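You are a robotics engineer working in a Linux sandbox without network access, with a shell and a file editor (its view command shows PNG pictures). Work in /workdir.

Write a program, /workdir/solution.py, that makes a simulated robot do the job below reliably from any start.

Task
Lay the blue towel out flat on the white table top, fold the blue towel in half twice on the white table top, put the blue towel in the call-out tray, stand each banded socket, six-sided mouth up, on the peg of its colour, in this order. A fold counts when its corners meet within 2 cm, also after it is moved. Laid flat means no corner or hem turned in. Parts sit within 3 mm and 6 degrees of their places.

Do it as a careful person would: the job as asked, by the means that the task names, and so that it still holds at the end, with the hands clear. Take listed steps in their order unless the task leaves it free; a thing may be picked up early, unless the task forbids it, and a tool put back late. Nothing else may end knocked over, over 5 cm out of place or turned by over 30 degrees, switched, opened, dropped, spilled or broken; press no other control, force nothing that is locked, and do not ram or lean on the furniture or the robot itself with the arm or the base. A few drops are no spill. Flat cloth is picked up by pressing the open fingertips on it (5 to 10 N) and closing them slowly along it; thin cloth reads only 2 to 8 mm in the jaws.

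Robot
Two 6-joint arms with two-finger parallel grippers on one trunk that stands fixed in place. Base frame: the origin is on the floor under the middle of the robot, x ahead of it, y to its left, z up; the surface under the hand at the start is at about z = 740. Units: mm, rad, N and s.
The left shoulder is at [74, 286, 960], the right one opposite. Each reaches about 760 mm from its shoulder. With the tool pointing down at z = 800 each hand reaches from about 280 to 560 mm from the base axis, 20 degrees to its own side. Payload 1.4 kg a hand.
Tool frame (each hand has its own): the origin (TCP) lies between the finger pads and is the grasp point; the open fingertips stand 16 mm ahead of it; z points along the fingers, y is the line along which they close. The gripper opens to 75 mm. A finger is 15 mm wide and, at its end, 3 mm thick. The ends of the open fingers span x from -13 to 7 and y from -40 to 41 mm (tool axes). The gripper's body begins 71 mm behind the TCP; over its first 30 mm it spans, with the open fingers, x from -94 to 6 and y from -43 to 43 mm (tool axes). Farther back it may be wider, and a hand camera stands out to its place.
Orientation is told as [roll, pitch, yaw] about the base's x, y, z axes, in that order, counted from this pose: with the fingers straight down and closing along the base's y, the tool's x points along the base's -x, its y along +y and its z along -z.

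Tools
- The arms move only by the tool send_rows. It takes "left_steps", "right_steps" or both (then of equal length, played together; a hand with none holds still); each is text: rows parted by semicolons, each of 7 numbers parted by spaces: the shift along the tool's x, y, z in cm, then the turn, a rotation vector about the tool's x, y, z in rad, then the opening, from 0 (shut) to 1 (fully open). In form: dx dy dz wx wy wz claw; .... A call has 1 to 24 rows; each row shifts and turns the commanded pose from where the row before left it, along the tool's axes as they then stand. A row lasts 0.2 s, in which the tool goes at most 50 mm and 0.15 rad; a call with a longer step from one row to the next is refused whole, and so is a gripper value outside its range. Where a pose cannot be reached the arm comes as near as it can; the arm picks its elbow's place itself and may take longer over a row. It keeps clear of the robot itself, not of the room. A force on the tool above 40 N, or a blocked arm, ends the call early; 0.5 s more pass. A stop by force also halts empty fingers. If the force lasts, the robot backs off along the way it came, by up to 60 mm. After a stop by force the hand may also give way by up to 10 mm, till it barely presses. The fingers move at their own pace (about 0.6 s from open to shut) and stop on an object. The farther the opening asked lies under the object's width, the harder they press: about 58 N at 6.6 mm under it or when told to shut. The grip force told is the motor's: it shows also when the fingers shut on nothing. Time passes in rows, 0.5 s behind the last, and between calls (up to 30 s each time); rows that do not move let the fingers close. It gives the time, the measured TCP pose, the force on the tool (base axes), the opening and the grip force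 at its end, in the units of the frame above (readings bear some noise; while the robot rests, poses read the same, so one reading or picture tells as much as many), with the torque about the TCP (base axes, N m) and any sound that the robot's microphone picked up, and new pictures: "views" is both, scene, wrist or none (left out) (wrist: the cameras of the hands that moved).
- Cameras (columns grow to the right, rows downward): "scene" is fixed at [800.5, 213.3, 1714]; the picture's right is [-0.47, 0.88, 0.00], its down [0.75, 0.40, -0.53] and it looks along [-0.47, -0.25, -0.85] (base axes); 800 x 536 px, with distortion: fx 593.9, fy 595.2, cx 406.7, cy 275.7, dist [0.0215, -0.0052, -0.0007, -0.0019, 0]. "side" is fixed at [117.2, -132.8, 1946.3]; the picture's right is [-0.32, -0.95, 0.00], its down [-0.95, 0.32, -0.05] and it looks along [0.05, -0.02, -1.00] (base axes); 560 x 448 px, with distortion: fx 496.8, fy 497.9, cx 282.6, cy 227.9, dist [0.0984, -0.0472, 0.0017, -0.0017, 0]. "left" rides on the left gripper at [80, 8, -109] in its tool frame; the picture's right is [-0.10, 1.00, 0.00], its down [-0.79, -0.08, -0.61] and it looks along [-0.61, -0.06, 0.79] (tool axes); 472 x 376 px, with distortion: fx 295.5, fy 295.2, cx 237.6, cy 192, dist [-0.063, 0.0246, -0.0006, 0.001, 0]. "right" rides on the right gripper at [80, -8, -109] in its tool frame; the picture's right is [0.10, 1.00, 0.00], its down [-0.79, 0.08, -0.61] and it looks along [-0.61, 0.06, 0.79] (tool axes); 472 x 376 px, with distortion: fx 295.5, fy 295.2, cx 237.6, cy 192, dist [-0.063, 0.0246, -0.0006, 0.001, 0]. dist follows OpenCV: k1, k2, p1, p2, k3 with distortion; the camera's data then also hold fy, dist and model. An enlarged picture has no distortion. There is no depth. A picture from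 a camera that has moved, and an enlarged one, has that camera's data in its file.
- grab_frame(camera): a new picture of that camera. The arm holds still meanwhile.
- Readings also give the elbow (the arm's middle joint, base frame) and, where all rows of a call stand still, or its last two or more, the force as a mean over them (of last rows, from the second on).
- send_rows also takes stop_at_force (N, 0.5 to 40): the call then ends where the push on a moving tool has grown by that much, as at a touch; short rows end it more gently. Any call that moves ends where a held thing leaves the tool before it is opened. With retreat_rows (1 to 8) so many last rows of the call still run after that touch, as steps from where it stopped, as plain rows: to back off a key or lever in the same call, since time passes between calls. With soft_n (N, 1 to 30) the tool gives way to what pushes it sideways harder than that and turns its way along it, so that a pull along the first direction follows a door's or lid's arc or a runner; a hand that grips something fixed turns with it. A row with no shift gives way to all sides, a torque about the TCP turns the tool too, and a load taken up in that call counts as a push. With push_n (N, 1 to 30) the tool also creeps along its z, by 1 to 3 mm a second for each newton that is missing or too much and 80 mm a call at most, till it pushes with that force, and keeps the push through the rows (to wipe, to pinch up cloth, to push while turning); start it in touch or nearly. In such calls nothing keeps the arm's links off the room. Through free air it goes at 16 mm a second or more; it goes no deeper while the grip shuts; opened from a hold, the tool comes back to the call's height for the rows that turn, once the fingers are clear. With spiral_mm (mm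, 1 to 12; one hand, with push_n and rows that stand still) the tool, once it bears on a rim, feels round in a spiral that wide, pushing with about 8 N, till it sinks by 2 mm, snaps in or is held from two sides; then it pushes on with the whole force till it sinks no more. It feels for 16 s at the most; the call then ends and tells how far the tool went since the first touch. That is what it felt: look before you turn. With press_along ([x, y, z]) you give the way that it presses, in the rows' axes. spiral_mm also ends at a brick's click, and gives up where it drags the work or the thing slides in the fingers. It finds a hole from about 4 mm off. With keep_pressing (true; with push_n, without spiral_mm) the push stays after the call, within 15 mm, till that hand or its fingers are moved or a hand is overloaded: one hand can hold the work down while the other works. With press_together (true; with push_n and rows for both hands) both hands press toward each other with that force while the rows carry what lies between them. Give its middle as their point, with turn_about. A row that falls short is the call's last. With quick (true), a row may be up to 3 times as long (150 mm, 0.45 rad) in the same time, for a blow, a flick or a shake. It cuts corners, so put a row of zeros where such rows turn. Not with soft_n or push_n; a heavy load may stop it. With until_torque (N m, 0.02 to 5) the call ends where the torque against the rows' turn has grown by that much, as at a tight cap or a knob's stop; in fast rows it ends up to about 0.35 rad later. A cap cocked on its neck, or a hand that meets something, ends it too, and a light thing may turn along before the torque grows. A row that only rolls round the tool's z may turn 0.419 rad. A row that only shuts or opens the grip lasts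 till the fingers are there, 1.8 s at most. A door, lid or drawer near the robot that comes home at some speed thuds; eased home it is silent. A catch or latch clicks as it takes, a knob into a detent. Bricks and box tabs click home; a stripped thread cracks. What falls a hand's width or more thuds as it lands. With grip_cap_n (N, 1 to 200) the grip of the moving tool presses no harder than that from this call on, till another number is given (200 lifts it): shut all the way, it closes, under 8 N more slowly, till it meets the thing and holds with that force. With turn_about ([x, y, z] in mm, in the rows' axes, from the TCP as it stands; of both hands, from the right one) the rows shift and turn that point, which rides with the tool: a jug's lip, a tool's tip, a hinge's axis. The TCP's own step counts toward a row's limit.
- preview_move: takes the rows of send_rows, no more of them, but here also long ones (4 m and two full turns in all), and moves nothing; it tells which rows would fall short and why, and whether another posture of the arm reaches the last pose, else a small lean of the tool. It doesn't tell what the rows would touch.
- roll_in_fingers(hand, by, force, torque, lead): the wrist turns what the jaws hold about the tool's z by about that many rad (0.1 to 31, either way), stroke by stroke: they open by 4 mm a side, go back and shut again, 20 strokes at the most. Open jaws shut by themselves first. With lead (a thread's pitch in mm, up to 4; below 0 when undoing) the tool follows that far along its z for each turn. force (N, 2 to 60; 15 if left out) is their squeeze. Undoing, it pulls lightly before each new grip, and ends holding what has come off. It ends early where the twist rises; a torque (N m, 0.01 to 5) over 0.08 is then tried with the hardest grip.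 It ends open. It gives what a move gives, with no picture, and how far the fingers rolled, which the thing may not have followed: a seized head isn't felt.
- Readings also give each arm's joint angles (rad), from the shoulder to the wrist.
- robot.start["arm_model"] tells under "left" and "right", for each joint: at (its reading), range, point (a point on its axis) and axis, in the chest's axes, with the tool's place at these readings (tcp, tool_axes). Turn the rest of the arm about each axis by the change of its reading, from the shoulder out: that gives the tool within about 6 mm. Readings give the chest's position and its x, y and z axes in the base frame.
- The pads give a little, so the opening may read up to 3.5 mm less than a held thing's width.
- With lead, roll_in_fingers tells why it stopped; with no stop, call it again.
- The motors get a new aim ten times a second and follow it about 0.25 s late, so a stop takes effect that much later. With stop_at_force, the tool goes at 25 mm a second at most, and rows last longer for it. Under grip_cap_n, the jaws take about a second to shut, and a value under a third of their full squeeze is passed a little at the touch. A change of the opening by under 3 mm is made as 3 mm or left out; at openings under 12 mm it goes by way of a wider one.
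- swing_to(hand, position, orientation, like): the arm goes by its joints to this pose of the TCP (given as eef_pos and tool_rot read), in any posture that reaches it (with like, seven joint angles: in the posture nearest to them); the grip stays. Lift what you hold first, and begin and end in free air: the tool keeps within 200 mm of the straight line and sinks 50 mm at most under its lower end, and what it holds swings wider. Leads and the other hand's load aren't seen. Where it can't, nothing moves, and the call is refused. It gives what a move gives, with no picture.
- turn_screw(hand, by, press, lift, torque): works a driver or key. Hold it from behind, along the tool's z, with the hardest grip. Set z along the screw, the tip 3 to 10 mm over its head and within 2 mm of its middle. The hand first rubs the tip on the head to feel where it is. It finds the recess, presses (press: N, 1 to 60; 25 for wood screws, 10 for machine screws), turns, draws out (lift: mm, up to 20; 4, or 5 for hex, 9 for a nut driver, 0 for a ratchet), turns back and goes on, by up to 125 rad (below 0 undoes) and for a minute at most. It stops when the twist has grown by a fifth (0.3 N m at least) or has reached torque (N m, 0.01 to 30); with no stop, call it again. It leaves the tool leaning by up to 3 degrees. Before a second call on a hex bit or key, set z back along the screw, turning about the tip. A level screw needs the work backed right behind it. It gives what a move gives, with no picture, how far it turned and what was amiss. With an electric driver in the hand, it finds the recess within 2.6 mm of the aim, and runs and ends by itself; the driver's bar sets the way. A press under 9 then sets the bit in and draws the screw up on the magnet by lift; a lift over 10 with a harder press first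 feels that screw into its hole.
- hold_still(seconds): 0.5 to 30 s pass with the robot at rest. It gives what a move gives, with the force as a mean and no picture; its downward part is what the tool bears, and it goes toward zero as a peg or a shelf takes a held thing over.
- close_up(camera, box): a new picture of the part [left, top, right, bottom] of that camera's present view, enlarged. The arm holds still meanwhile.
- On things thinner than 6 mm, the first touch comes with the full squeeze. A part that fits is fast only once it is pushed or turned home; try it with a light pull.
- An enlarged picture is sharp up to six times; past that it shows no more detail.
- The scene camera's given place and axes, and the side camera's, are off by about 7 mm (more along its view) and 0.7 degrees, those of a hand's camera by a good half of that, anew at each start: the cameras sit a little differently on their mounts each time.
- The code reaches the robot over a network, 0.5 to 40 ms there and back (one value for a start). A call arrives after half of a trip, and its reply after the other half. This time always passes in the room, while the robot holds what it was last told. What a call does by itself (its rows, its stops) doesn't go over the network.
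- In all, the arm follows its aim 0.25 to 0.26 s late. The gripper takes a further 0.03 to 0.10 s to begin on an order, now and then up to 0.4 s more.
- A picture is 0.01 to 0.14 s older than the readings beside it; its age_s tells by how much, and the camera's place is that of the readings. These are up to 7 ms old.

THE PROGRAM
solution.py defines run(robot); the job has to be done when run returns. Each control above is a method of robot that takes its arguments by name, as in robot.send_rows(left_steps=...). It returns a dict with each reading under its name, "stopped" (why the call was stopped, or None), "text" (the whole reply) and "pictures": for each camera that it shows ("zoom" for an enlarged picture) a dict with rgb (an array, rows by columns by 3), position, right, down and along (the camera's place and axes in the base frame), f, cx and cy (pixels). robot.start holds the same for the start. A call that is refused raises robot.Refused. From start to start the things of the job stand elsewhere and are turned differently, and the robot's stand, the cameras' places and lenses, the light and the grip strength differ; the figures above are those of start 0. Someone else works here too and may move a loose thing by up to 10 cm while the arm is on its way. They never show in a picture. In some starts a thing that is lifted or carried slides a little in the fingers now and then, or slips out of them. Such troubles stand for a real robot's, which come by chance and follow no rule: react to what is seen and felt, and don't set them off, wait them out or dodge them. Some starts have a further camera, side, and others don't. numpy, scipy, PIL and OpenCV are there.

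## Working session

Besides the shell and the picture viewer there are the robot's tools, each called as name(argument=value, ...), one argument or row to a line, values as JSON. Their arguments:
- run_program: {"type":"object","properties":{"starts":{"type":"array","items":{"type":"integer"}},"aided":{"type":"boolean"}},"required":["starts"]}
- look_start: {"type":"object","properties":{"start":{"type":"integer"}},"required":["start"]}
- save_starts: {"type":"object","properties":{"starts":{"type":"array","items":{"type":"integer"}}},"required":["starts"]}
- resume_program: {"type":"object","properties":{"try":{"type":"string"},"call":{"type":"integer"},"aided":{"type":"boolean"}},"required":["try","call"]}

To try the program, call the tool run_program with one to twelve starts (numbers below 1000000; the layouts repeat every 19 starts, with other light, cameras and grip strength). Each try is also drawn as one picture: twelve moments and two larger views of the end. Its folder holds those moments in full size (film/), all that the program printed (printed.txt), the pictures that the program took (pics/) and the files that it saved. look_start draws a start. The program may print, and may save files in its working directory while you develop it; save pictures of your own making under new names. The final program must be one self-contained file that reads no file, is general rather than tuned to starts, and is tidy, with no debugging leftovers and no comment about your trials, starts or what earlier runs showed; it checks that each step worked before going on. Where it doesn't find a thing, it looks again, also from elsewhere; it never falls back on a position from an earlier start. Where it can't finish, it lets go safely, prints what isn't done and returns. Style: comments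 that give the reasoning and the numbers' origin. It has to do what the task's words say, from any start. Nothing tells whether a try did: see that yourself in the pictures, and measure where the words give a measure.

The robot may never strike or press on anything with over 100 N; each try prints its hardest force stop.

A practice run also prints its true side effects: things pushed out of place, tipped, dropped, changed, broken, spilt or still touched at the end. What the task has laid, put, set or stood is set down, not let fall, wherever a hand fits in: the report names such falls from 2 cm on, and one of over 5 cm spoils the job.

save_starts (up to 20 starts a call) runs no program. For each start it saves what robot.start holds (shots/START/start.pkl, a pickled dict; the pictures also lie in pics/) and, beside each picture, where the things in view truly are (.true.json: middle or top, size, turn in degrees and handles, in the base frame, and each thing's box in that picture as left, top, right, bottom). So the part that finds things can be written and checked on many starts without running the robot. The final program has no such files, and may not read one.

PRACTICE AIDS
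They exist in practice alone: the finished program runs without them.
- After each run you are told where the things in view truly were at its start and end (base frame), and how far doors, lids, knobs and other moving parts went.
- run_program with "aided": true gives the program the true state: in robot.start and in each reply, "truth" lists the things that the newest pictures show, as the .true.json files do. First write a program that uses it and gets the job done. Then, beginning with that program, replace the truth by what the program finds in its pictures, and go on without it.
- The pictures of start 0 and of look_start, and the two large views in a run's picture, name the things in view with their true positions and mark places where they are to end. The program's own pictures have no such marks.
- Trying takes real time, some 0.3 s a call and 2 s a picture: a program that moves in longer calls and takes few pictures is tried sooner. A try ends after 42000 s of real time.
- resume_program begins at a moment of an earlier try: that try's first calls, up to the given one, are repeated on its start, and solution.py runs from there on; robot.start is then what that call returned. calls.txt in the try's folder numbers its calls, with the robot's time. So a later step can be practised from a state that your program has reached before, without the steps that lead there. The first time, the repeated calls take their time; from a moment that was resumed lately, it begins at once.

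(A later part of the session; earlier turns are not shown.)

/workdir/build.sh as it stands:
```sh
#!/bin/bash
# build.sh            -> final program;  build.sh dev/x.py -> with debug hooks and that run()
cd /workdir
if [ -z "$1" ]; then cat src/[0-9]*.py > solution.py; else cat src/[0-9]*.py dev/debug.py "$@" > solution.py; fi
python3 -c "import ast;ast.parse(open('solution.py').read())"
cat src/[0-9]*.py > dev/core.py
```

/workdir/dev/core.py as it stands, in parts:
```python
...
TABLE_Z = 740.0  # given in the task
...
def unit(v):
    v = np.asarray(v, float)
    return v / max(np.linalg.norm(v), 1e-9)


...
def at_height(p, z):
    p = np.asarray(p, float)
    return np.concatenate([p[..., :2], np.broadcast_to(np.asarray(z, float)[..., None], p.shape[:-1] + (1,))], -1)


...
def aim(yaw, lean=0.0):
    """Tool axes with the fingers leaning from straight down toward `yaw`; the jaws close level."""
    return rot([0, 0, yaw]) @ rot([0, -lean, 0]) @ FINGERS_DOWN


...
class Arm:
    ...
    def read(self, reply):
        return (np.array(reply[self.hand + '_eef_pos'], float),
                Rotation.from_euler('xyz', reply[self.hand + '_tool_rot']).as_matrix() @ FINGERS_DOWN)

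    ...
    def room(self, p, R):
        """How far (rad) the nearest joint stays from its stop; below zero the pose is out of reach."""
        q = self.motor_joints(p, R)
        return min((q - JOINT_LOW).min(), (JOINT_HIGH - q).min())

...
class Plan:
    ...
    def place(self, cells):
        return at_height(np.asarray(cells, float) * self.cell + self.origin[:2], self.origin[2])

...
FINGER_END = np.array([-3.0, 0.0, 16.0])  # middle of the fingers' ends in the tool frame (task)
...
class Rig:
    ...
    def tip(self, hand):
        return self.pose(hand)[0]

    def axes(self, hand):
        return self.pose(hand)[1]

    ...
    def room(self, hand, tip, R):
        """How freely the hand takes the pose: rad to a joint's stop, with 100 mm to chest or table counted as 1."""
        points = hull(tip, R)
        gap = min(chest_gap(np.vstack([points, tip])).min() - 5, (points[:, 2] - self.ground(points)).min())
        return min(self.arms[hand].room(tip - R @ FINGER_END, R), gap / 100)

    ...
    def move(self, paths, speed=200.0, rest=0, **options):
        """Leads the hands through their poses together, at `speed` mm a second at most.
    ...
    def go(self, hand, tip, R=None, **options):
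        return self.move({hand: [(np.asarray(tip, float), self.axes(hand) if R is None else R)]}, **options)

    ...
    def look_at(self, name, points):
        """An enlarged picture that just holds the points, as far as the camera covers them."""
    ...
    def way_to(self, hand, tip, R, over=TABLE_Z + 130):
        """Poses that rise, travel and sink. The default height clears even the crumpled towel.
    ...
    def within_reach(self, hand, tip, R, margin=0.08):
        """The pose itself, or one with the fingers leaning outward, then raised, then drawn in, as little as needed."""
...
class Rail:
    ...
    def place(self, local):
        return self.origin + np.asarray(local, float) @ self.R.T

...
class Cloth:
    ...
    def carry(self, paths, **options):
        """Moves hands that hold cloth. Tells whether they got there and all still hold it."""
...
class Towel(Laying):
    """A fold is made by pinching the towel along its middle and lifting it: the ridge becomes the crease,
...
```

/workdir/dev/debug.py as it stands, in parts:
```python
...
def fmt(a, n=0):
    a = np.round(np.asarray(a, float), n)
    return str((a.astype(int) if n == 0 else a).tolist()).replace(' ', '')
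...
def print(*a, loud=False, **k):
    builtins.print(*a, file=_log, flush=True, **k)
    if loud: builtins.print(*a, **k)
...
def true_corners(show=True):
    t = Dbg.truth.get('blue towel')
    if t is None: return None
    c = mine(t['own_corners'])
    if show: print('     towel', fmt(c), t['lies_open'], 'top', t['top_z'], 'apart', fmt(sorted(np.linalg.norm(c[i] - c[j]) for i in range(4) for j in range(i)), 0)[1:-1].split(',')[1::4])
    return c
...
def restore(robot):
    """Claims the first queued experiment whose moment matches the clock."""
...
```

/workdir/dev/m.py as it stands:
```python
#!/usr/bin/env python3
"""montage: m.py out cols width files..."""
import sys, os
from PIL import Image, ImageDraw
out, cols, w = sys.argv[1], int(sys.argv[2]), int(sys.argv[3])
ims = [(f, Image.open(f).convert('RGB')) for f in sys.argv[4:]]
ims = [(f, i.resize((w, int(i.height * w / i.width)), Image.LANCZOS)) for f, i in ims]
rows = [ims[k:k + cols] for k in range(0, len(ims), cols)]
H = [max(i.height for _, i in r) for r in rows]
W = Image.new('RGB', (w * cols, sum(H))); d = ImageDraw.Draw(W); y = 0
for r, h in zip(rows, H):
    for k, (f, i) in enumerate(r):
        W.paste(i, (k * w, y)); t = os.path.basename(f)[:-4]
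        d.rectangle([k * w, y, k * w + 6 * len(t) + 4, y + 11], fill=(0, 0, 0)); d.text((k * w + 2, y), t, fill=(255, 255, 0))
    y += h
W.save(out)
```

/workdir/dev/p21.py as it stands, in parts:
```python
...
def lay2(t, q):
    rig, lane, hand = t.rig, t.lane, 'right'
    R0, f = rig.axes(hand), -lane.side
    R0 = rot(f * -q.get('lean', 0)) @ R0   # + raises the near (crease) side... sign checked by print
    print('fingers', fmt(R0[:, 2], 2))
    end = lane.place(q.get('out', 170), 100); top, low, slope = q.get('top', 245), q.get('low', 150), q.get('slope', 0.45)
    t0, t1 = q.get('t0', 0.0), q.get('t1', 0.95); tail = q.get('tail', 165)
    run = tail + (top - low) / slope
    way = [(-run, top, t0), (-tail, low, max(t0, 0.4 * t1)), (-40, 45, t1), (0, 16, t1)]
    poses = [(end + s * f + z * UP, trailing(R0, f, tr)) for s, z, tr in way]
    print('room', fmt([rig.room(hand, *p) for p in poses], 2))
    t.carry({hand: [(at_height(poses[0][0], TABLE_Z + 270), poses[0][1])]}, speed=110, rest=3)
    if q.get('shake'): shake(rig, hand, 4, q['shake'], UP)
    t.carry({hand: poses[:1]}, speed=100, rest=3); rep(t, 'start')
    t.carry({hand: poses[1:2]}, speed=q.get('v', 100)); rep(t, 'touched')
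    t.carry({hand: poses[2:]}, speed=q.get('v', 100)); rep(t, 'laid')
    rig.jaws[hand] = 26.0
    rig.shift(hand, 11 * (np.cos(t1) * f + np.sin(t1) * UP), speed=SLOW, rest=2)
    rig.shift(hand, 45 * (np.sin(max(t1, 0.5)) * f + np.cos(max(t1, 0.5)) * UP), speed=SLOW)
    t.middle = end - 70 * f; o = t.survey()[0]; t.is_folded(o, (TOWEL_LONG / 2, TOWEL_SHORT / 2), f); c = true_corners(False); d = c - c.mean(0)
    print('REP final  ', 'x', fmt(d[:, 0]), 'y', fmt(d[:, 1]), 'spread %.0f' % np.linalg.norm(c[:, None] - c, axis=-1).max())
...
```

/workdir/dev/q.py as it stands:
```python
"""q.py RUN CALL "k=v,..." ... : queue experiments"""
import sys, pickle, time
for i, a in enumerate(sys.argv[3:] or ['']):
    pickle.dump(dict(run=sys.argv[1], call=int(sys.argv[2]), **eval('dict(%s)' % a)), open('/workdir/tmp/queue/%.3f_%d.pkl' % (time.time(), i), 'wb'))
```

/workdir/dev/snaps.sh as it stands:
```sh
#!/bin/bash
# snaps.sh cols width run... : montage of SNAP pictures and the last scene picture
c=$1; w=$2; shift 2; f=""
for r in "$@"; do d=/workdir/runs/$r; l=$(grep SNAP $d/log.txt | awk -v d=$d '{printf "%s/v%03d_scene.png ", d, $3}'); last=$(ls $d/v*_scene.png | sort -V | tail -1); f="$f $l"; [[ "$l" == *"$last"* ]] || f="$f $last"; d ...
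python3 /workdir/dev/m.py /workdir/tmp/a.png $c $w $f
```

View /workdir/tmp/a.png

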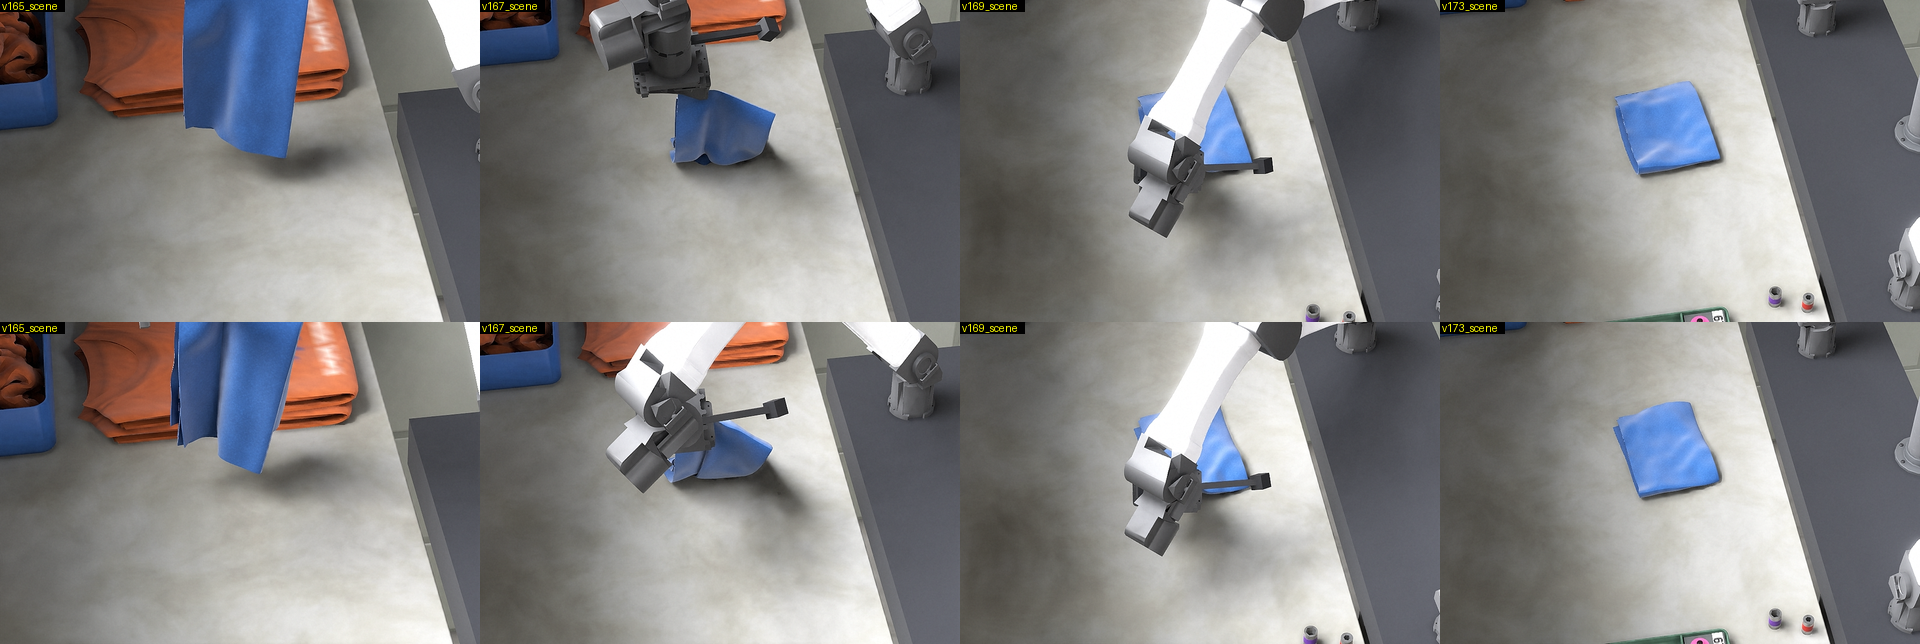

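```bash
cd /workdir && cat > dev/p22.py <<'E'
def run(robot):
    rig, shop, q = restore(robot); t = Towel(shop)
    c = true_corners(False).mean(0)
    if q['mode'] == 'hang':
        rig.jaws['right'] = 0.0; tip = rig.tip('right')
        rig.go('right', at_height(tip, 1040) + (-30, 60, 0), aim(0, 0) , speed=100, rest=3); tip = rig.tip('right'); mid = tip + (-30, 0, -100)
        for yaw, lean in ((-1.57, 0.9), (-2.4, 0.9), (-2.9, 0.9)):
            R = aim(yaw, lean); sight = R @ unit([-0.4, 0, 0.94]); cam = mid - 290 * sight
            p = rig.within_reach('left', cam + R @ (FINGER_END - rig.arms['left'].mount[0]), R); print(fmt(p[0]), rig.room('left', *p))
            rig.move({'left': rig.way_to('left', *p)}, rest=2); rig.look_at('left', [mid + (x, y, z) for x in (-90, 90) for y in (-30, 30) for z in (-120, 120)]); true_corners()
    else:
        rig.look_at('scene', [c + (x, y, 0) for x in (-150, 30) for y in (-30, 220)])
        rig.look_at('scene', [c + (x, y, 0) for x in (-50, 30) for y in (-30, 80)])
        R = aim(1.9, 0.7); sight = R @ unit([-0.55, 0, 0.83]); cam = c - 230 * sight
        p = rig.within_reach('right', cam + R @ (FINGER_END - rig.arms['right'].mount[0]), R); print(fmt(p[0]), rig.room('right', *p))
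        rig.move({'right': rig.way_to('right', *p)}, rest=2); rig.look_at('right', [c + (x, y, 0) for x in (-150, 30) for y in (-20, 120)])
E
tail -3 runs/040_start11/calls.txt | cut -c1-60; ./build.sh dev/p22.py && python3 dev/q.py 035_start11 162 "mode='hang'" && python3 dev/q.py 040_start11 174 "mode='flat'"
```

```text
172 318.0 s send_rows
173 318.0 s close_up
174 318.1 s close_up
```

resume_program(
  try="035_start11",
  call=162,
  aided=true,
)

```text
start 11: the program ran to its end; ended at 315 s after 8 calls; force stops 1, the hardest at 57 N; side effects: blue towel is still touched; picture: runs/042_start11/film.png
truly, at the start (base frame, mm): blue towel middle [380.0, 81.0, 762.0], its own corners [[442.0, 212.0, 750.0], [391.0, 98.0, 741.0], [326.0, -54.0, 742.0], [319.0, 144.0, 741.0]], 26% lying open; white table top top [500.0, -170.0, 740.0], turned 90.0 degrees; call-out tray top [479.0, 380.0, 744.0], turned -90.0 degrees; red banded socket middle [186.0, 226.0, 755.0], turned 98.0 degrees; blue banded socket middle [188.0, 301.0, 755.0], turned -37.0 degrees; green banded socket middle [267.0, 415.0, 755.0], turned -116.0 degrees; yellow banded socket middle [253.0, 507.0, 755.0], turned -16.0 degrees; purple banded socket middle [233.0, 207.0, 755.0], turned -58.0 degrees; orange banded socket middle [184.0, 567.0, 755.0], turned -99.0 degrees; white banded socket middle [208.0, 497.0, 755.0], turned -42.0 degrees; black banded socket middle [271.0, 333.0, 755.0], turned -57.0 degrees; pink banded socket middle [261.0, 458.0, 755.0], turned -102.0 degrees; call-out tray middle [445.0, 380.0, 754.0], turned -90.0 degrees
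truly, at the end (base frame, mm): blue towel middle [280.0, -155.0, 942.0], its own corners [[360.0, -158.0, 854.0], [359.0, -168.0, 851.0], [359.0, -176.0, 847.0], [361.0, -174.0, 857.0]], 8% lying open; white table top top [500.0, -170.0, 740.0], turned 90.0 degrees; call-out tray top [479.0, 380.0, 744.0], turned -90.0 degrees; red banded socket middle [186.0, 226.0, 755.0], turned 98.0 degrees; blue banded socket middle [188.0, 301.0, 755.0], turned -37.0 degrees; green banded socket middle [267.0, 415.0, 755.0], turned -116.0 degrees; yellow banded socket middle [253.0, 507.0, 755.0], turned -16.0 degrees; purple banded socket middle [233.0, 207.0, 755.0], turned -58.0 degrees; orange banded socket middle [184.0, 567.0, 755.0], turned -99.0 degrees; white banded socket middle [208.0, 497.0, 755.0], turned -42.0 degrees; black banded socket middle [271.0, 333.0, 755.0], turned -57.0 degrees; pink banded socket middle [261.0, 458.0, 755.0], turned -102.0 degrees
EXP {'run': '035_start11', 'call': 162, 'mode': 'hang'}
```

resume_program(
  try="040_start11",
  call=174,
  aided=true,
)

```text
start 11: the program did not end by itself; ended at 318 s after 2 calls; force stops 0; side effects: none; picture: runs/043_start11/film.png
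truly, at the start (base frame, mm): blue towel middle [380.0, 81.0, 762.0], its own corners [[442.0, 212.0, 750.0], [391.0, 98.0, 741.0], [326.0, -54.0, 742.0], [319.0, 144.0, 741.0]], 26% lying open; white table top top [500.0, -170.0, 740.0], turned 90.0 degrees; call-out tray top [479.0, 380.0, 744.0], turned -90.0 degrees; red banded socket middle [186.0, 226.0, 755.0], turned 98.0 degrees; blue banded socket middle [188.0, 301.0, 755.0], turned -37.0 degrees; green banded socket middle [267.0, 415.0, 755.0], turned -116.0 degrees; yellow banded socket middle [253.0, 507.0, 755.0], turned -16.0 degrees; purple banded socket middle [233.0, 207.0, 755.0], turned -58.0 degrees; orange banded socket middle [184.0, 567.0, 755.0], turned -99.0 degrees; white banded socket middle [208.0, 497.0, 755.0], turned -42.0 degrees; black banded socket middle [271.0, 333.0, 755.0], turned -57.0 degrees; pink banded socket middle [261.0, 458.0, 755.0], turned -102.0 degrees; call-out tray middle [445.0, 380.0, 754.0], turned -90.0 degrees
truly, at the end (base frame, mm): blue towel middle [356.0, -198.0, 747.0], its own corners [[436.0, -273.0, 741.0], [431.0, -293.0, 741.0], [435.0, -297.0, 742.0], [435.0, -291.0, 744.0]], 27% lying open; white table top top [500.0, -170.0, 740.0], turned 90.0 degrees; call-out tray top [479.0, 380.0, 744.0], turned -90.0 degrees; red banded socket middle [186.0, 226.0, 755.0], turned 98.0 degrees; blue banded socket middle [188.0, 301.0, 755.0], turned -37.0 degrees; green banded socket middle [267.0, 415.0, 755.0], turned -116.0 degrees; yellow banded socket middle [253.0, 507.0, 755.0], turned -16.0 degrees; purple banded socket middle [233.0, 207.0, 755.0], turned -58.0 degrees; orange banded socket middle [184.0, 567.0, 755.0], turned -99.0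 degrees; white banded socket middle [208.0, 497.0, 755.0], turned -42.0 degrees; black banded socket middle [271.0, 333.0, 755.0], turned -57.0 degrees; pink banded socket middle [261.0, 458.0, 755.0], turned -102.0 degrees; guide plate middle [276.0, 725.0, 748.0], turned -90.0 degrees; folded orange t-shirt middle [371.0, -739.0, 769.0], turned -89.0 degrees; folded orange t-shirt middle [388.0, -734.0, 749.0], turned -91.0 degrees
EXP {'run': '040_start11', 'call': 174, 'mode': 'flat'}
```

```bash
cd /workdir; python3 dev/m.py tmp/a.png 3 600 runs/042_start11/v*.png runs/043_start11/v*.png; grep towel runs/042_start11/log.txt
```

```text
     towel [[358,-156,854],[357,-166,850],[357,-174,847],[358,-172,857]] 0.08 top 1064.0 apart ['9', '19']
     towel [[358,-155,854],[357,-166,851],[357,-174,847],[359,-172,857]] 0.08 top 1064.0 apart ['9', '20']
     towel [[358,-156,854],[357,-166,851],[357,-174,847],[359,-172,857]] 0.08 top 1064.0 apart ['9', '19']
```

View /workdir/tmp/a.png

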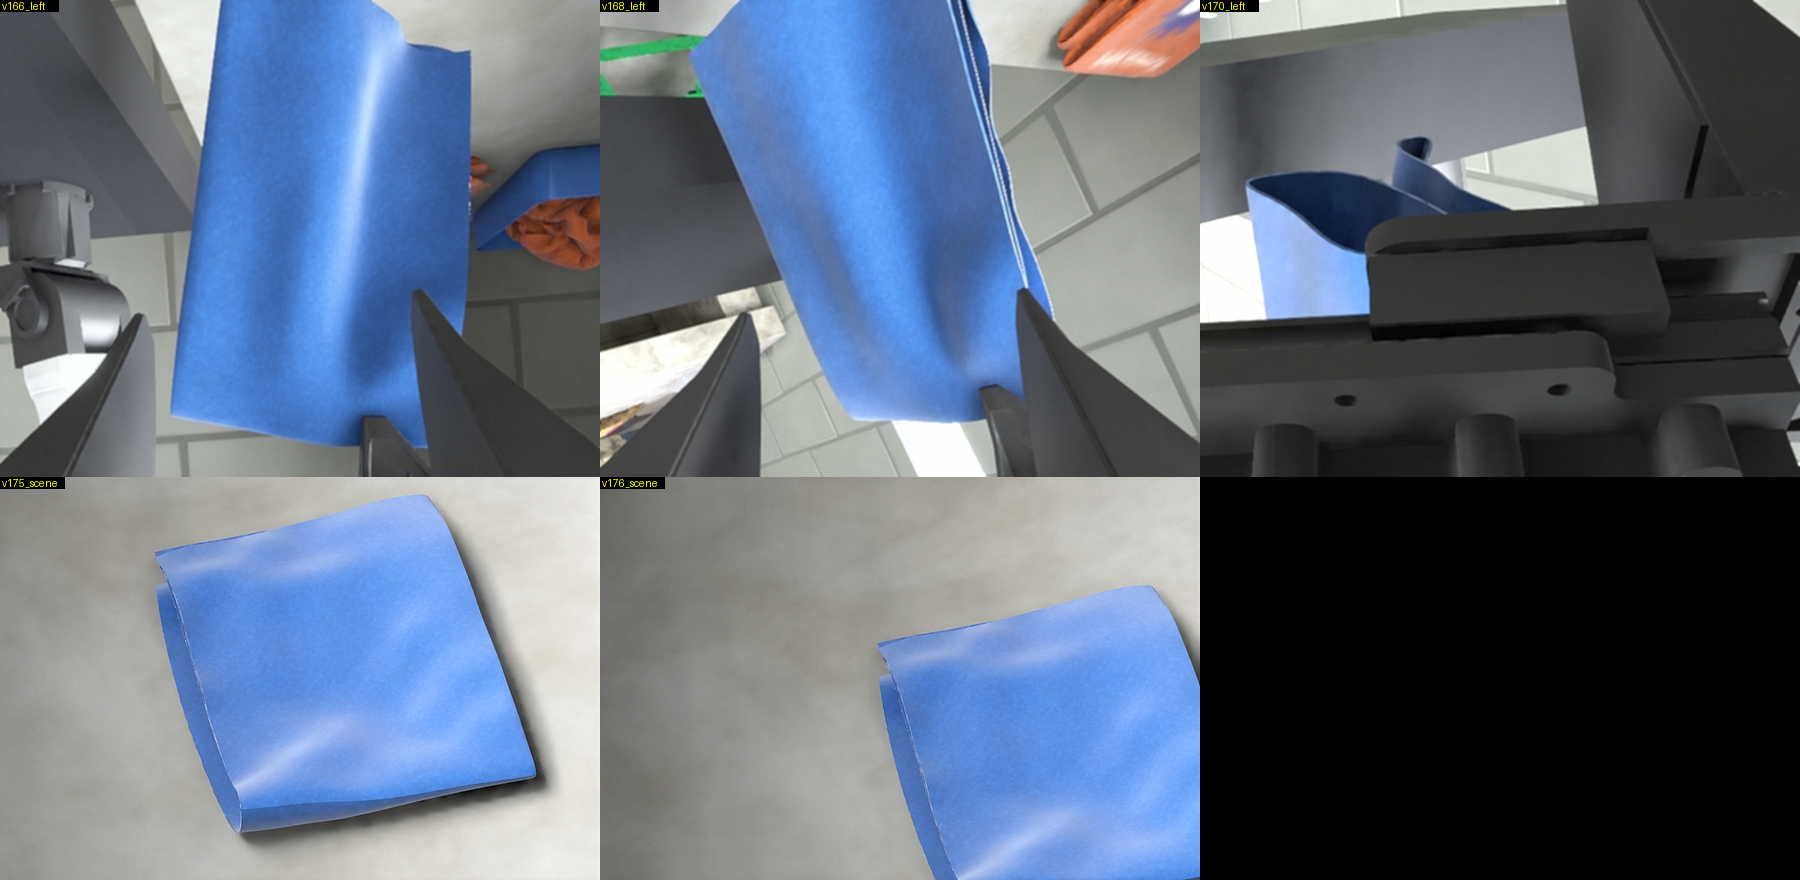

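```bash
cd /workdir
cat > dev/p23.py <<'E'
def run(robot):
    rig, shop, q = restore(robot); t = Towel(shop); rig.jaws['right'] = 0.0; lane, hand = t.lane, 'right'
    R0, f = rig.axes(hand), -lane.side
    tip = lane.place(170, 470)
    t.carry({hand: [(at_height(tip, TABLE_Z + 250), R0)]}, speed=110, rest=4)
    t.carry({hand: [(at_height(tip, TABLE_Z + 228), R0)]}, speed=110, rest=2)
    for k in range(1, 10):
        p = at_height(tip + 24 * k * f, TABLE_Z + 228 - 10.5 * k); rig.go(hand, p, R0, speed=100)
        rig.look_at('scene', [at_height(p, 760) + (x, y, 0) for x in (-110, 80) for y in (-110, 40)]); c = true_corners(False) - at_height(rig.tip(hand), 740)
        print('REP h%.0f' % (rig.tip(hand)[2] - 740), 'x', fmt(c[:, 0]), 'y', fmt(c[:, 1]), 'z', fmt(c[:, 2]))
E
./build.sh dev/p23.py && python3 dev/q.py 035_start11 162 ""
```

```text
(no output)
```

resume_program(
  try="035_start11",
  call=162,
  aided=true,
)

```text
start 11: the program ran to its end; ended at 314 s after 20 calls; force stops 0; side effects: blue towel is still touched; picture: runs/044_start11/film.png
truly, at the start (base frame, mm): blue towel middle [380.0, 81.0, 762.0], its own corners [[442.0, 212.0, 750.0], [391.0, 98.0, 741.0], [326.0, -54.0, 742.0], [319.0, 144.0, 741.0]], 26% lying open; white table top top [500.0, -170.0, 740.0], turned 90.0 degrees; call-out tray top [479.0, 380.0, 744.0], turned -90.0 degrees; red banded socket middle [186.0, 226.0, 755.0], turned 98.0 degrees; blue banded socket middle [188.0, 301.0, 755.0], turned -37.0 degrees; green banded socket middle [267.0, 415.0, 755.0], turned -116.0 degrees; yellow banded socket middle [253.0, 507.0, 755.0], turned -16.0 degrees; purple banded socket middle [233.0, 207.0, 755.0], turned -58.0 degrees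; orange banded socket middle [184.0, 567.0, 755.0], turned -99.0 degrees; white banded socket middle [208.0, 497.0, 755.0], turned -42.0 degrees; black banded socket middle [271.0, 333.0, 755.0], turned -57.0 degrees; pink banded socket middle [261.0, 458.0, 755.0], turned -102.0 degrees; call-out tray middle [445.0, 380.0, 754.0], turned -90.0 degrees
truly, at the end (base frame, mm): blue towel middle [350.0, -292.0, 797.0], its own corners [[424.0, -349.0, 741.0], [418.0, -359.0, 741.0], [428.0, -367.0, 741.0], [429.0, -364.0, 742.0]], 17% lying open; white table top top [500.0, -170.0, 740.0], turned 90.0 degrees; call-out tray top [479.0, 380.0, 744.0], turned -90.0 degrees; red banded socket middle [186.0, 226.0, 755.0], turned 98.0 degrees; blue banded socket middle [188.0, 301.0, 755.0], turned -37.0 degrees; green banded socket middle [267.0, 415.0, 755.0], turned -116.0 degrees; yellow banded socket middle [253.0, 507.0, 755.0], turned -16.0 degrees; purple banded socket middle [233.0, 207.0, 755.0], turned -58.0 degrees; orange banded socket middle [184.0, 567.0, 755.0], turned -99.0 degrees; white banded socket middle [208.0, 497.0, 755.0], turned -42.0 degrees; black banded socket middle [271.0, 333.0, 755.0], turned -57.0 degrees; pink banded socket middle [261.0, 458.0, 755.0], turned -102.0 degrees; guide plate middle [276.0, 725.0, 748.0], turned -90.0 degrees
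EXP {'run': '035_start11', 'call': 162}
```

```bash
cd /workdir; python3 dev/m.py tmp/a.png 3 560 runs/044_start11/v*.png; grep REP runs/044_start11/log.txt
```

```text
REP h217 x [59,58,59,62] y [10,-1,-3,-1] z [33,29,25,37]
REP h207 x [58,55,56,59] y [10,-1,-4,-2] z [23,18,15,27]
REP h196 x [56,53,54,55] y [2,-1,-3,-3] z [11,7,4,13]
REP h186 x [58,53,57,57] y [-1,-13,-25,-20] z [2,1,1,5]
REP h177 x [54,49,57,58] y [-30,-42,-52,-48] z [1,1,1,3]
REP h164 x [55,47,56,57] y [-56,-70,-80,-77] z [1,2,1,4]
REP h155 x [54,48,57,58] y [-77,-87,-96,-93] z [4,2,1,4]
REP h145 x [56,49,59,60] y [-84,-95,-104,-100] z [1,1,1,2]
REP h134 x [56,50,60,61] y [-94,-104,-112,-109] z [1,1,1,2]
```

View /workdir/tmp/a.png

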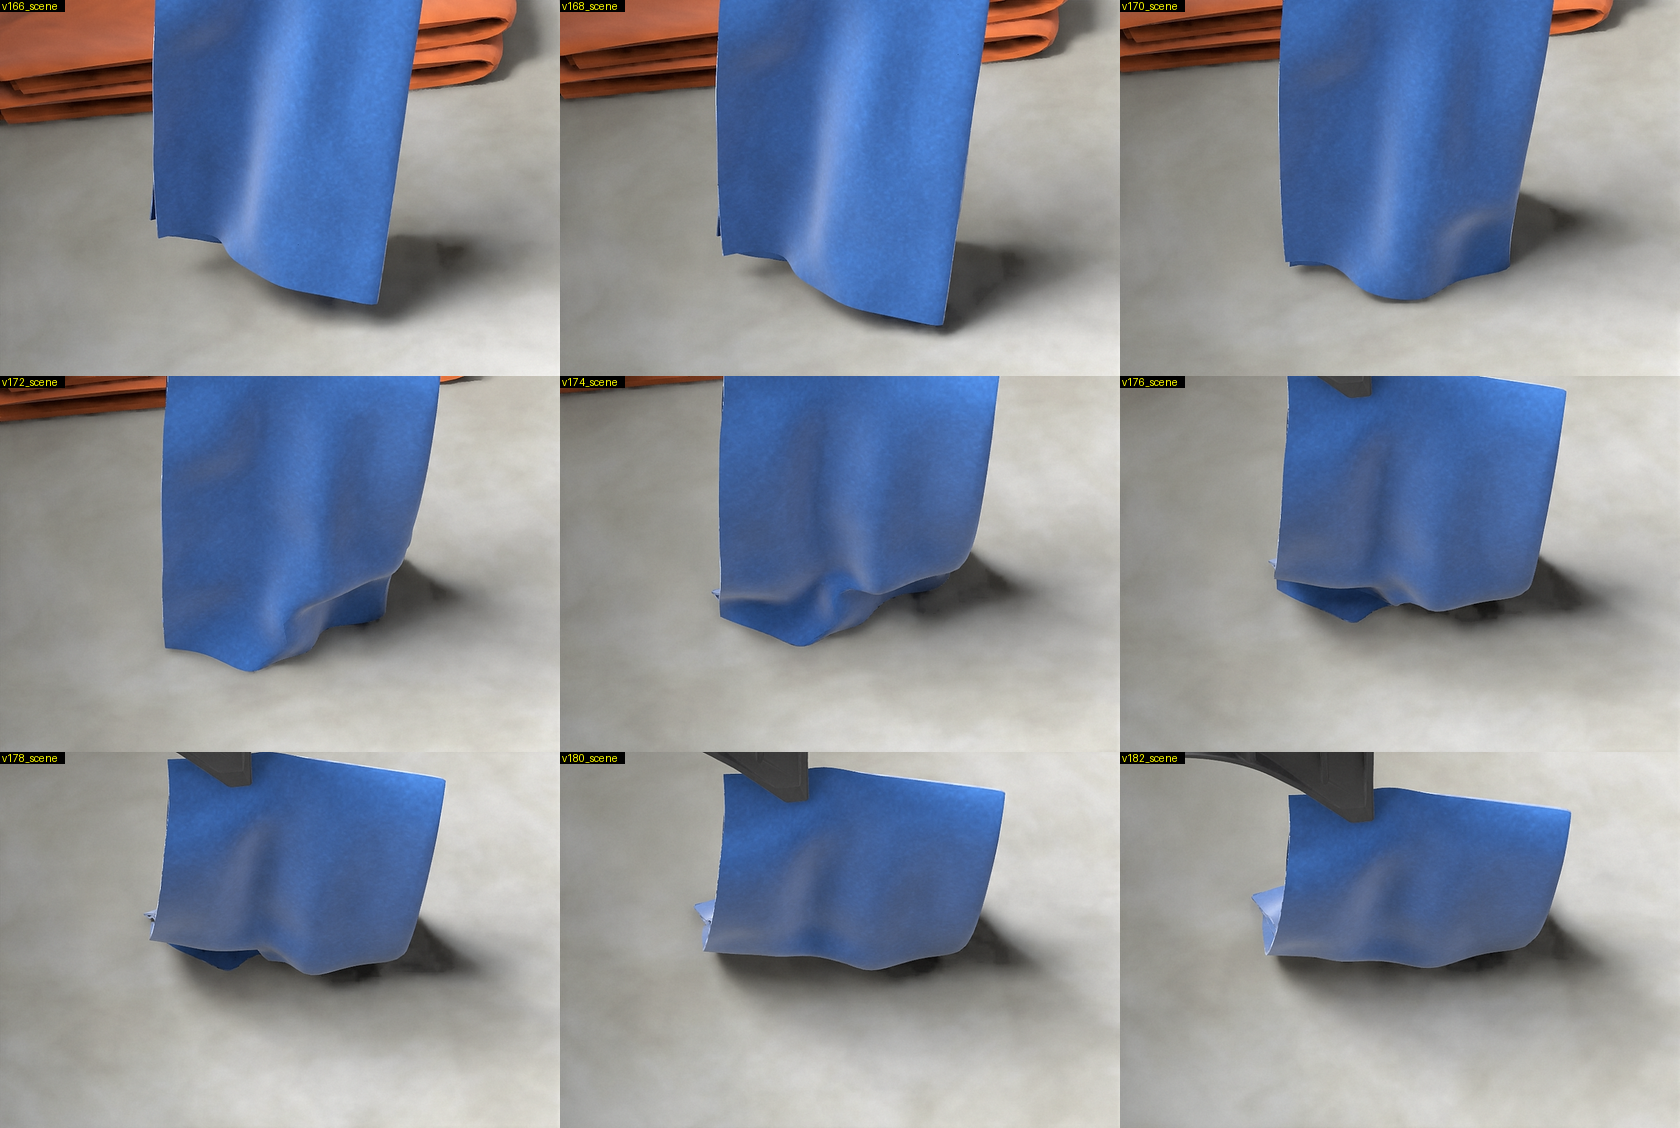

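```bash
cd /workdir && python3 - <<'E'
s=open('dev/p21.py').read()
s=s.replace("""    run = tail + (top - low) / slope
    way = [(-run, top, t0), (-tail, low, max(t0, 0.4 * t1)), (-40, 45, t1), (0, 16, t1)]
""","""    run = q.get('run', 430); mid = q.get('mid', 170)
    way = [(-run, top, t0), (110 - run, mid, t0), (-tail, low, t0), (-40, 45, t1), (0, 16, t1)]
""").replace("poses[1:2]}","poses[1:3]}").replace("poses[2:]}","poses[3:]}").replace("q.get('out', 170), 100)","q.get('out', 150), 70)").replace("q.get('t1', 0.95)","q.get('t1', 0.5)").replace("q.get('tail', 165)","q.get('tail', 120)").replace("q.get('top', 245)","q.get('top', 222)").replace("q.get('t0', 0.0)","q.get('t0', 0.2)")
open('dev/p21.py','w').write(s)
E
./build.sh dev/p21.py && python3 dev/q.py 035_start11 162 "lean=0" "lean=0.3,top=232,mid=172,low=145" "lean=0.3,top=232,mid=185,low=150,v=200"
```

```text
(no output)
```

resume_program(
  try="035_start11",
  call=162,
  aided=true,
)

```text
start 11: the program crashed; ended at 301 s after 0 calls; force stops 0; side effects: blue towel is still touched; picture: runs/045_start11/film.png
truly, at the start (base frame, mm): blue towel middle [380.0, 81.0, 762.0], its own corners [[442.0, 212.0, 750.0], [391.0, 98.0, 741.0], [326.0, -54.0, 742.0], [319.0, 144.0, 741.0]], 26% lying open; white table top top [500.0, -170.0, 740.0], turned 90.0 degrees; call-out tray top [479.0, 380.0, 744.0], turned -90.0 degrees; red banded socket middle [186.0, 226.0, 755.0], turned 98.0 degrees; blue banded socket middle [188.0, 301.0, 755.0], turned -37.0 degrees; green banded socket middle [267.0, 415.0, 755.0], turned -116.0 degrees; yellow banded socket middle [253.0, 507.0, 755.0], turned -16.0 degrees; purple banded socket middle [233.0, 207.0, 755.0], turned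 -58.0 degrees; orange banded socket middle [184.0, 567.0, 755.0], turned -99.0 degrees; white banded socket middle [208.0, 497.0, 755.0], turned -42.0 degrees; black banded socket middle [271.0, 333.0, 755.0], turned -57.0 degrees; pink banded socket middle [261.0, 458.0, 755.0], turned -102.0 degrees; call-out tray middle [445.0, 380.0, 754.0], turned -90.0 degrees
truly, at the end (base frame, mm): blue towel middle [305.0, -213.0, 908.0], its own corners [[379.0, -217.0, 814.0], [378.0, -229.0, 811.0], [379.0, -232.0, 808.0], [382.0, -230.0, 819.0]], 8% lying open; white table top top [500.0, -170.0, 740.0], turned 90.0 degrees; call-out tray top [479.0, 380.0, 744.0], turned -90.0 degrees; red banded socket middle [186.0, 226.0, 755.0], turned 98.0 degrees; blue banded socket middle [188.0, 301.0, 755.0], turned -37.0 degrees; green banded socket middle [267.0, 415.0, 755.0], turned -116.0 degrees; yellow banded socket middle [253.0, 507.0, 755.0], turned -16.0 degrees; purple banded socket middle [233.0, 207.0, 755.0], turned -58.0 degrees; orange banded socket middle [184.0, 567.0, 755.0], turned -99.0 degrees; white banded socket middle [208.0, 497.0, 755.0], turned -42.0 degrees; black banded socket middle [271.0, 333.0, 755.0], turned -57.0 degrees; pink banded socket middle [261.0, 458.0, 755.0], turned -102.0 degrees; guide plate middle [276.0, 725.0, 748.0], turned -90.0 degrees
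EXP {'run': '035_start11', 'call': 162, 'lean': 0}
Traceback (most recent call last):
  File "solution.py", line 1637, in run
    lay2(t, q)
    ~~~~^^^^^^
  File "solution.py", line 1622, in lay2
    way = [(-run, top, t0), (110 - run, mid, t0), (-tail, low, t0), (-40, 45, t1), (0, 16, t1)]
            ^^^^
TypeError: bad operand type for unary -: 'str'
```

resume_program(
  try="035_start11",
  call=162,
  aided=true,
)

```text
start 11: the program crashed; ended at 301 s after 0 calls; force stops 0; side effects: blue towel is still touched; picture: runs/046_start11/film.png
truly, at the start (base frame, mm): blue towel middle [380.0, 81.0, 762.0], its own corners [[442.0, 212.0, 750.0], [391.0, 98.0, 741.0], [326.0, -54.0, 742.0], [319.0, 144.0, 741.0]], 26% lying open; white table top top [500.0, -170.0, 740.0], turned 90.0 degrees; call-out tray top [479.0, 380.0, 744.0], turned -90.0 degrees; red banded socket middle [186.0, 226.0, 755.0], turned 98.0 degrees; blue banded socket middle [188.0, 301.0, 755.0], turned -37.0 degrees; green banded socket middle [267.0, 415.0, 755.0], turned -116.0 degrees; yellow banded socket middle [253.0, 507.0, 755.0], turned -16.0 degrees; purple banded socket middle [233.0, 207.0, 755.0], turned -58.0 degrees; orange banded socket middle [184.0, 567.0, 755.0], turned -99.0 degrees; white banded socket middle [208.0, 497.0, 755.0], turned -42.0 degrees; black banded socket middle [271.0, 333.0, 755.0], turned -57.0 degrees; pink banded socket middle [261.0, 458.0, 755.0], turned -102.0 degrees; call-out tray middle [445.0, 380.0, 754.0], turned -90.0 degrees
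truly, at the end (base frame, mm): blue towel middle [305.0, -213.0, 908.0], its own corners [[379.0, -217.0, 814.0], [378.0, -229.0, 811.0], [379.0, -232.0, 808.0], [382.0, -230.0, 819.0]], 8% lying open; white table top top [500.0, -170.0, 740.0], turned 90.0 degrees; call-out tray top [479.0, 380.0, 744.0], turned -90.0 degrees; red banded socket middle [186.0, 226.0, 755.0], turned 98.0 degrees; blue banded socket middle [188.0, 301.0, 755.0], turned -37.0 degrees; green banded socket middle [267.0, 415.0, 755.0], turned -116.0 degrees; yellow banded socket middle [253.0, 507.0, 755.0], turned -16.0 degrees; purple banded socket middle [233.0, 207.0, 755.0], turned -58.0 degrees; orange banded socket middle [184.0, 567.0, 755.0], turned -99.0 degrees; white banded socket middle [208.0, 497.0, 755.0], turned -42.0 degrees; black banded socket middle [271.0, 333.0, 755.0], turned -57.0 degrees; pink banded socket middle [261.0, 458.0, 755.0], turned -102.0 degrees; guide plate middle [276.0, 725.0, 748.0], turned -90.0 degrees
EXP {'run': '035_start11', 'call': 162, 'lean': 0.3, 'top': 232, 'mid': 172, 'low': 145}
Traceback (most recent call last):
  File "solution.py", line 1637, in run
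    lay2(t, q)
    ~~~~^^^^^^
  File "solution.py", line 1622, in lay2
    way = [(-run, top, t0), (110 - run, mid, t0), (-tail, low, t0), (-40, 45, t1), (0, 16, t1)]
            ^^^^
TypeError: bad operand type for unary -: 'str'
```

resume_program(
  try="035_start11",
  call=162,
  aided=true,
)

```text
start 11: the program crashed; ended at 301 s after 0 calls; force stops 0; side effects: blue towel is still touched; picture: runs/047_start11/film.png
truly, at the start (base frame, mm): blue towel middle [380.0, 81.0, 762.0], its own corners [[442.0, 212.0, 750.0], [391.0, 98.0, 741.0], [326.0, -54.0, 742.0], [319.0, 144.0, 741.0]], 26% lying open; white table top top [500.0, -170.0, 740.0], turned 90.0 degrees; call-out tray top [479.0, 380.0, 744.0], turned -90.0 degrees; red banded socket middle [186.0, 226.0, 755.0], turned 98.0 degrees; blue banded socket middle [188.0, 301.0, 755.0], turned -37.0 degrees; green banded socket middle [267.0, 415.0, 755.0], turned -116.0 degrees; yellow banded socket middle [253.0, 507.0, 755.0], turned -16.0 degrees; purple banded socket middle [233.0, 207.0, 755.0], turned -58.0 degrees; orange banded socket middle [184.0, 567.0, 755.0], turned -99.0 degrees; white banded socket middle [208.0, 497.0, 755.0], turned -42.0 degrees; black banded socket middle [271.0, 333.0, 755.0], turned -57.0 degrees; pink banded socket middle [261.0, 458.0, 755.0], turned -102.0 degrees; call-out tray middle [445.0, 380.0, 754.0], turned -90.0 degrees
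truly, at the end (base frame, mm): blue towel middle [305.0, -213.0, 908.0], its own corners [[379.0, -217.0, 814.0], [378.0, -229.0, 811.0], [379.0, -232.0, 808.0], [382.0, -230.0, 819.0]], 8% lying open; white table top top [500.0, -170.0, 740.0], turned 90.0 degrees; call-out tray top [479.0, 380.0, 744.0], turned -90.0 degrees; red banded socket middle [186.0, 226.0, 755.0], turned 98.0 degrees; blue banded socket middle [188.0, 301.0, 755.0], turned -37.0 degrees; green banded socket middle [267.0, 415.0, 755.0], turned -116.0 degrees; yellow banded socket middle [253.0, 507.0, 755.0], turned -16.0 degrees; purple banded socket middle [233.0, 207.0, 755.0], turned -58.0 degrees; orange banded socket middle [184.0, 567.0, 755.0], turned -99.0 degrees; white banded socket middle [208.0, 497.0, 755.0], turned -42.0 degrees; black banded socket middle [271.0, 333.0, 755.0], turned -57.0 degrees; pink banded socket middle [261.0, 458.0, 755.0], turned -102.0 degrees; guide plate middle [276.0, 725.0, 748.0], turned -90.0 degrees
EXP {'run': '035_start11', 'call': 162, 'lean': 0.3, 'top': 232, 'mid': 185, 'low': 150, 'v': 200}
Traceback (most recent call last):
  File "solution.py", line 1637, in run
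    lay2(t, q)
    ~~~~^^^^^^
  File "solution.py", line 1622, in lay2
    way = [(-run, top, t0), (110 - run, mid, t0), (-tail, low, t0), (-40, 45, t1), (0, 16, t1)]
            ^^^^
TypeError: bad operand type for unary -: 'str'
```

```bash
cd /workdir; for r in $(ls runs | tail -3); do grep -E 'EXP|REP|room|folded' runs/$r/log.txt | cut -c1-150; done; dev/snaps.sh 4 480 $(ls runs | tail -3)
```

```text
EXP {'run': '035_start11', 'call': 162, 'lean': 0}
EXP {'run': '035_start11', 'call': 162, 'lean': 0.3, 'top': 232, 'mid': 172, 'low': 145}
EXP {'run': '035_start11', 'call': 162, 'lean': 0.3, 'top': 232, 'mid': 185, 'low': 150, 'v': 200}ls: cannot access '/workdir/runs/045_start11/v*_scene.png': No such file or directory
ls: cannot access '/workdir/runs/046_start11/v*_scene.png': No such file or directory
ls: cannot access '/workdir/runs/047_start11/v*_scene.png': No such file or directory
Traceback (most recent call last):
AttributeError: '_idat' object has no attribute 'fileno'

During handling of the above exception, another exception occurred:

Traceback (most recent call last):
  File "/workdir/dev/m.py", line 16, in <module>
    W.save(out)
    ~~~~~~^^^^^
ValueError: cannot write empty image
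```

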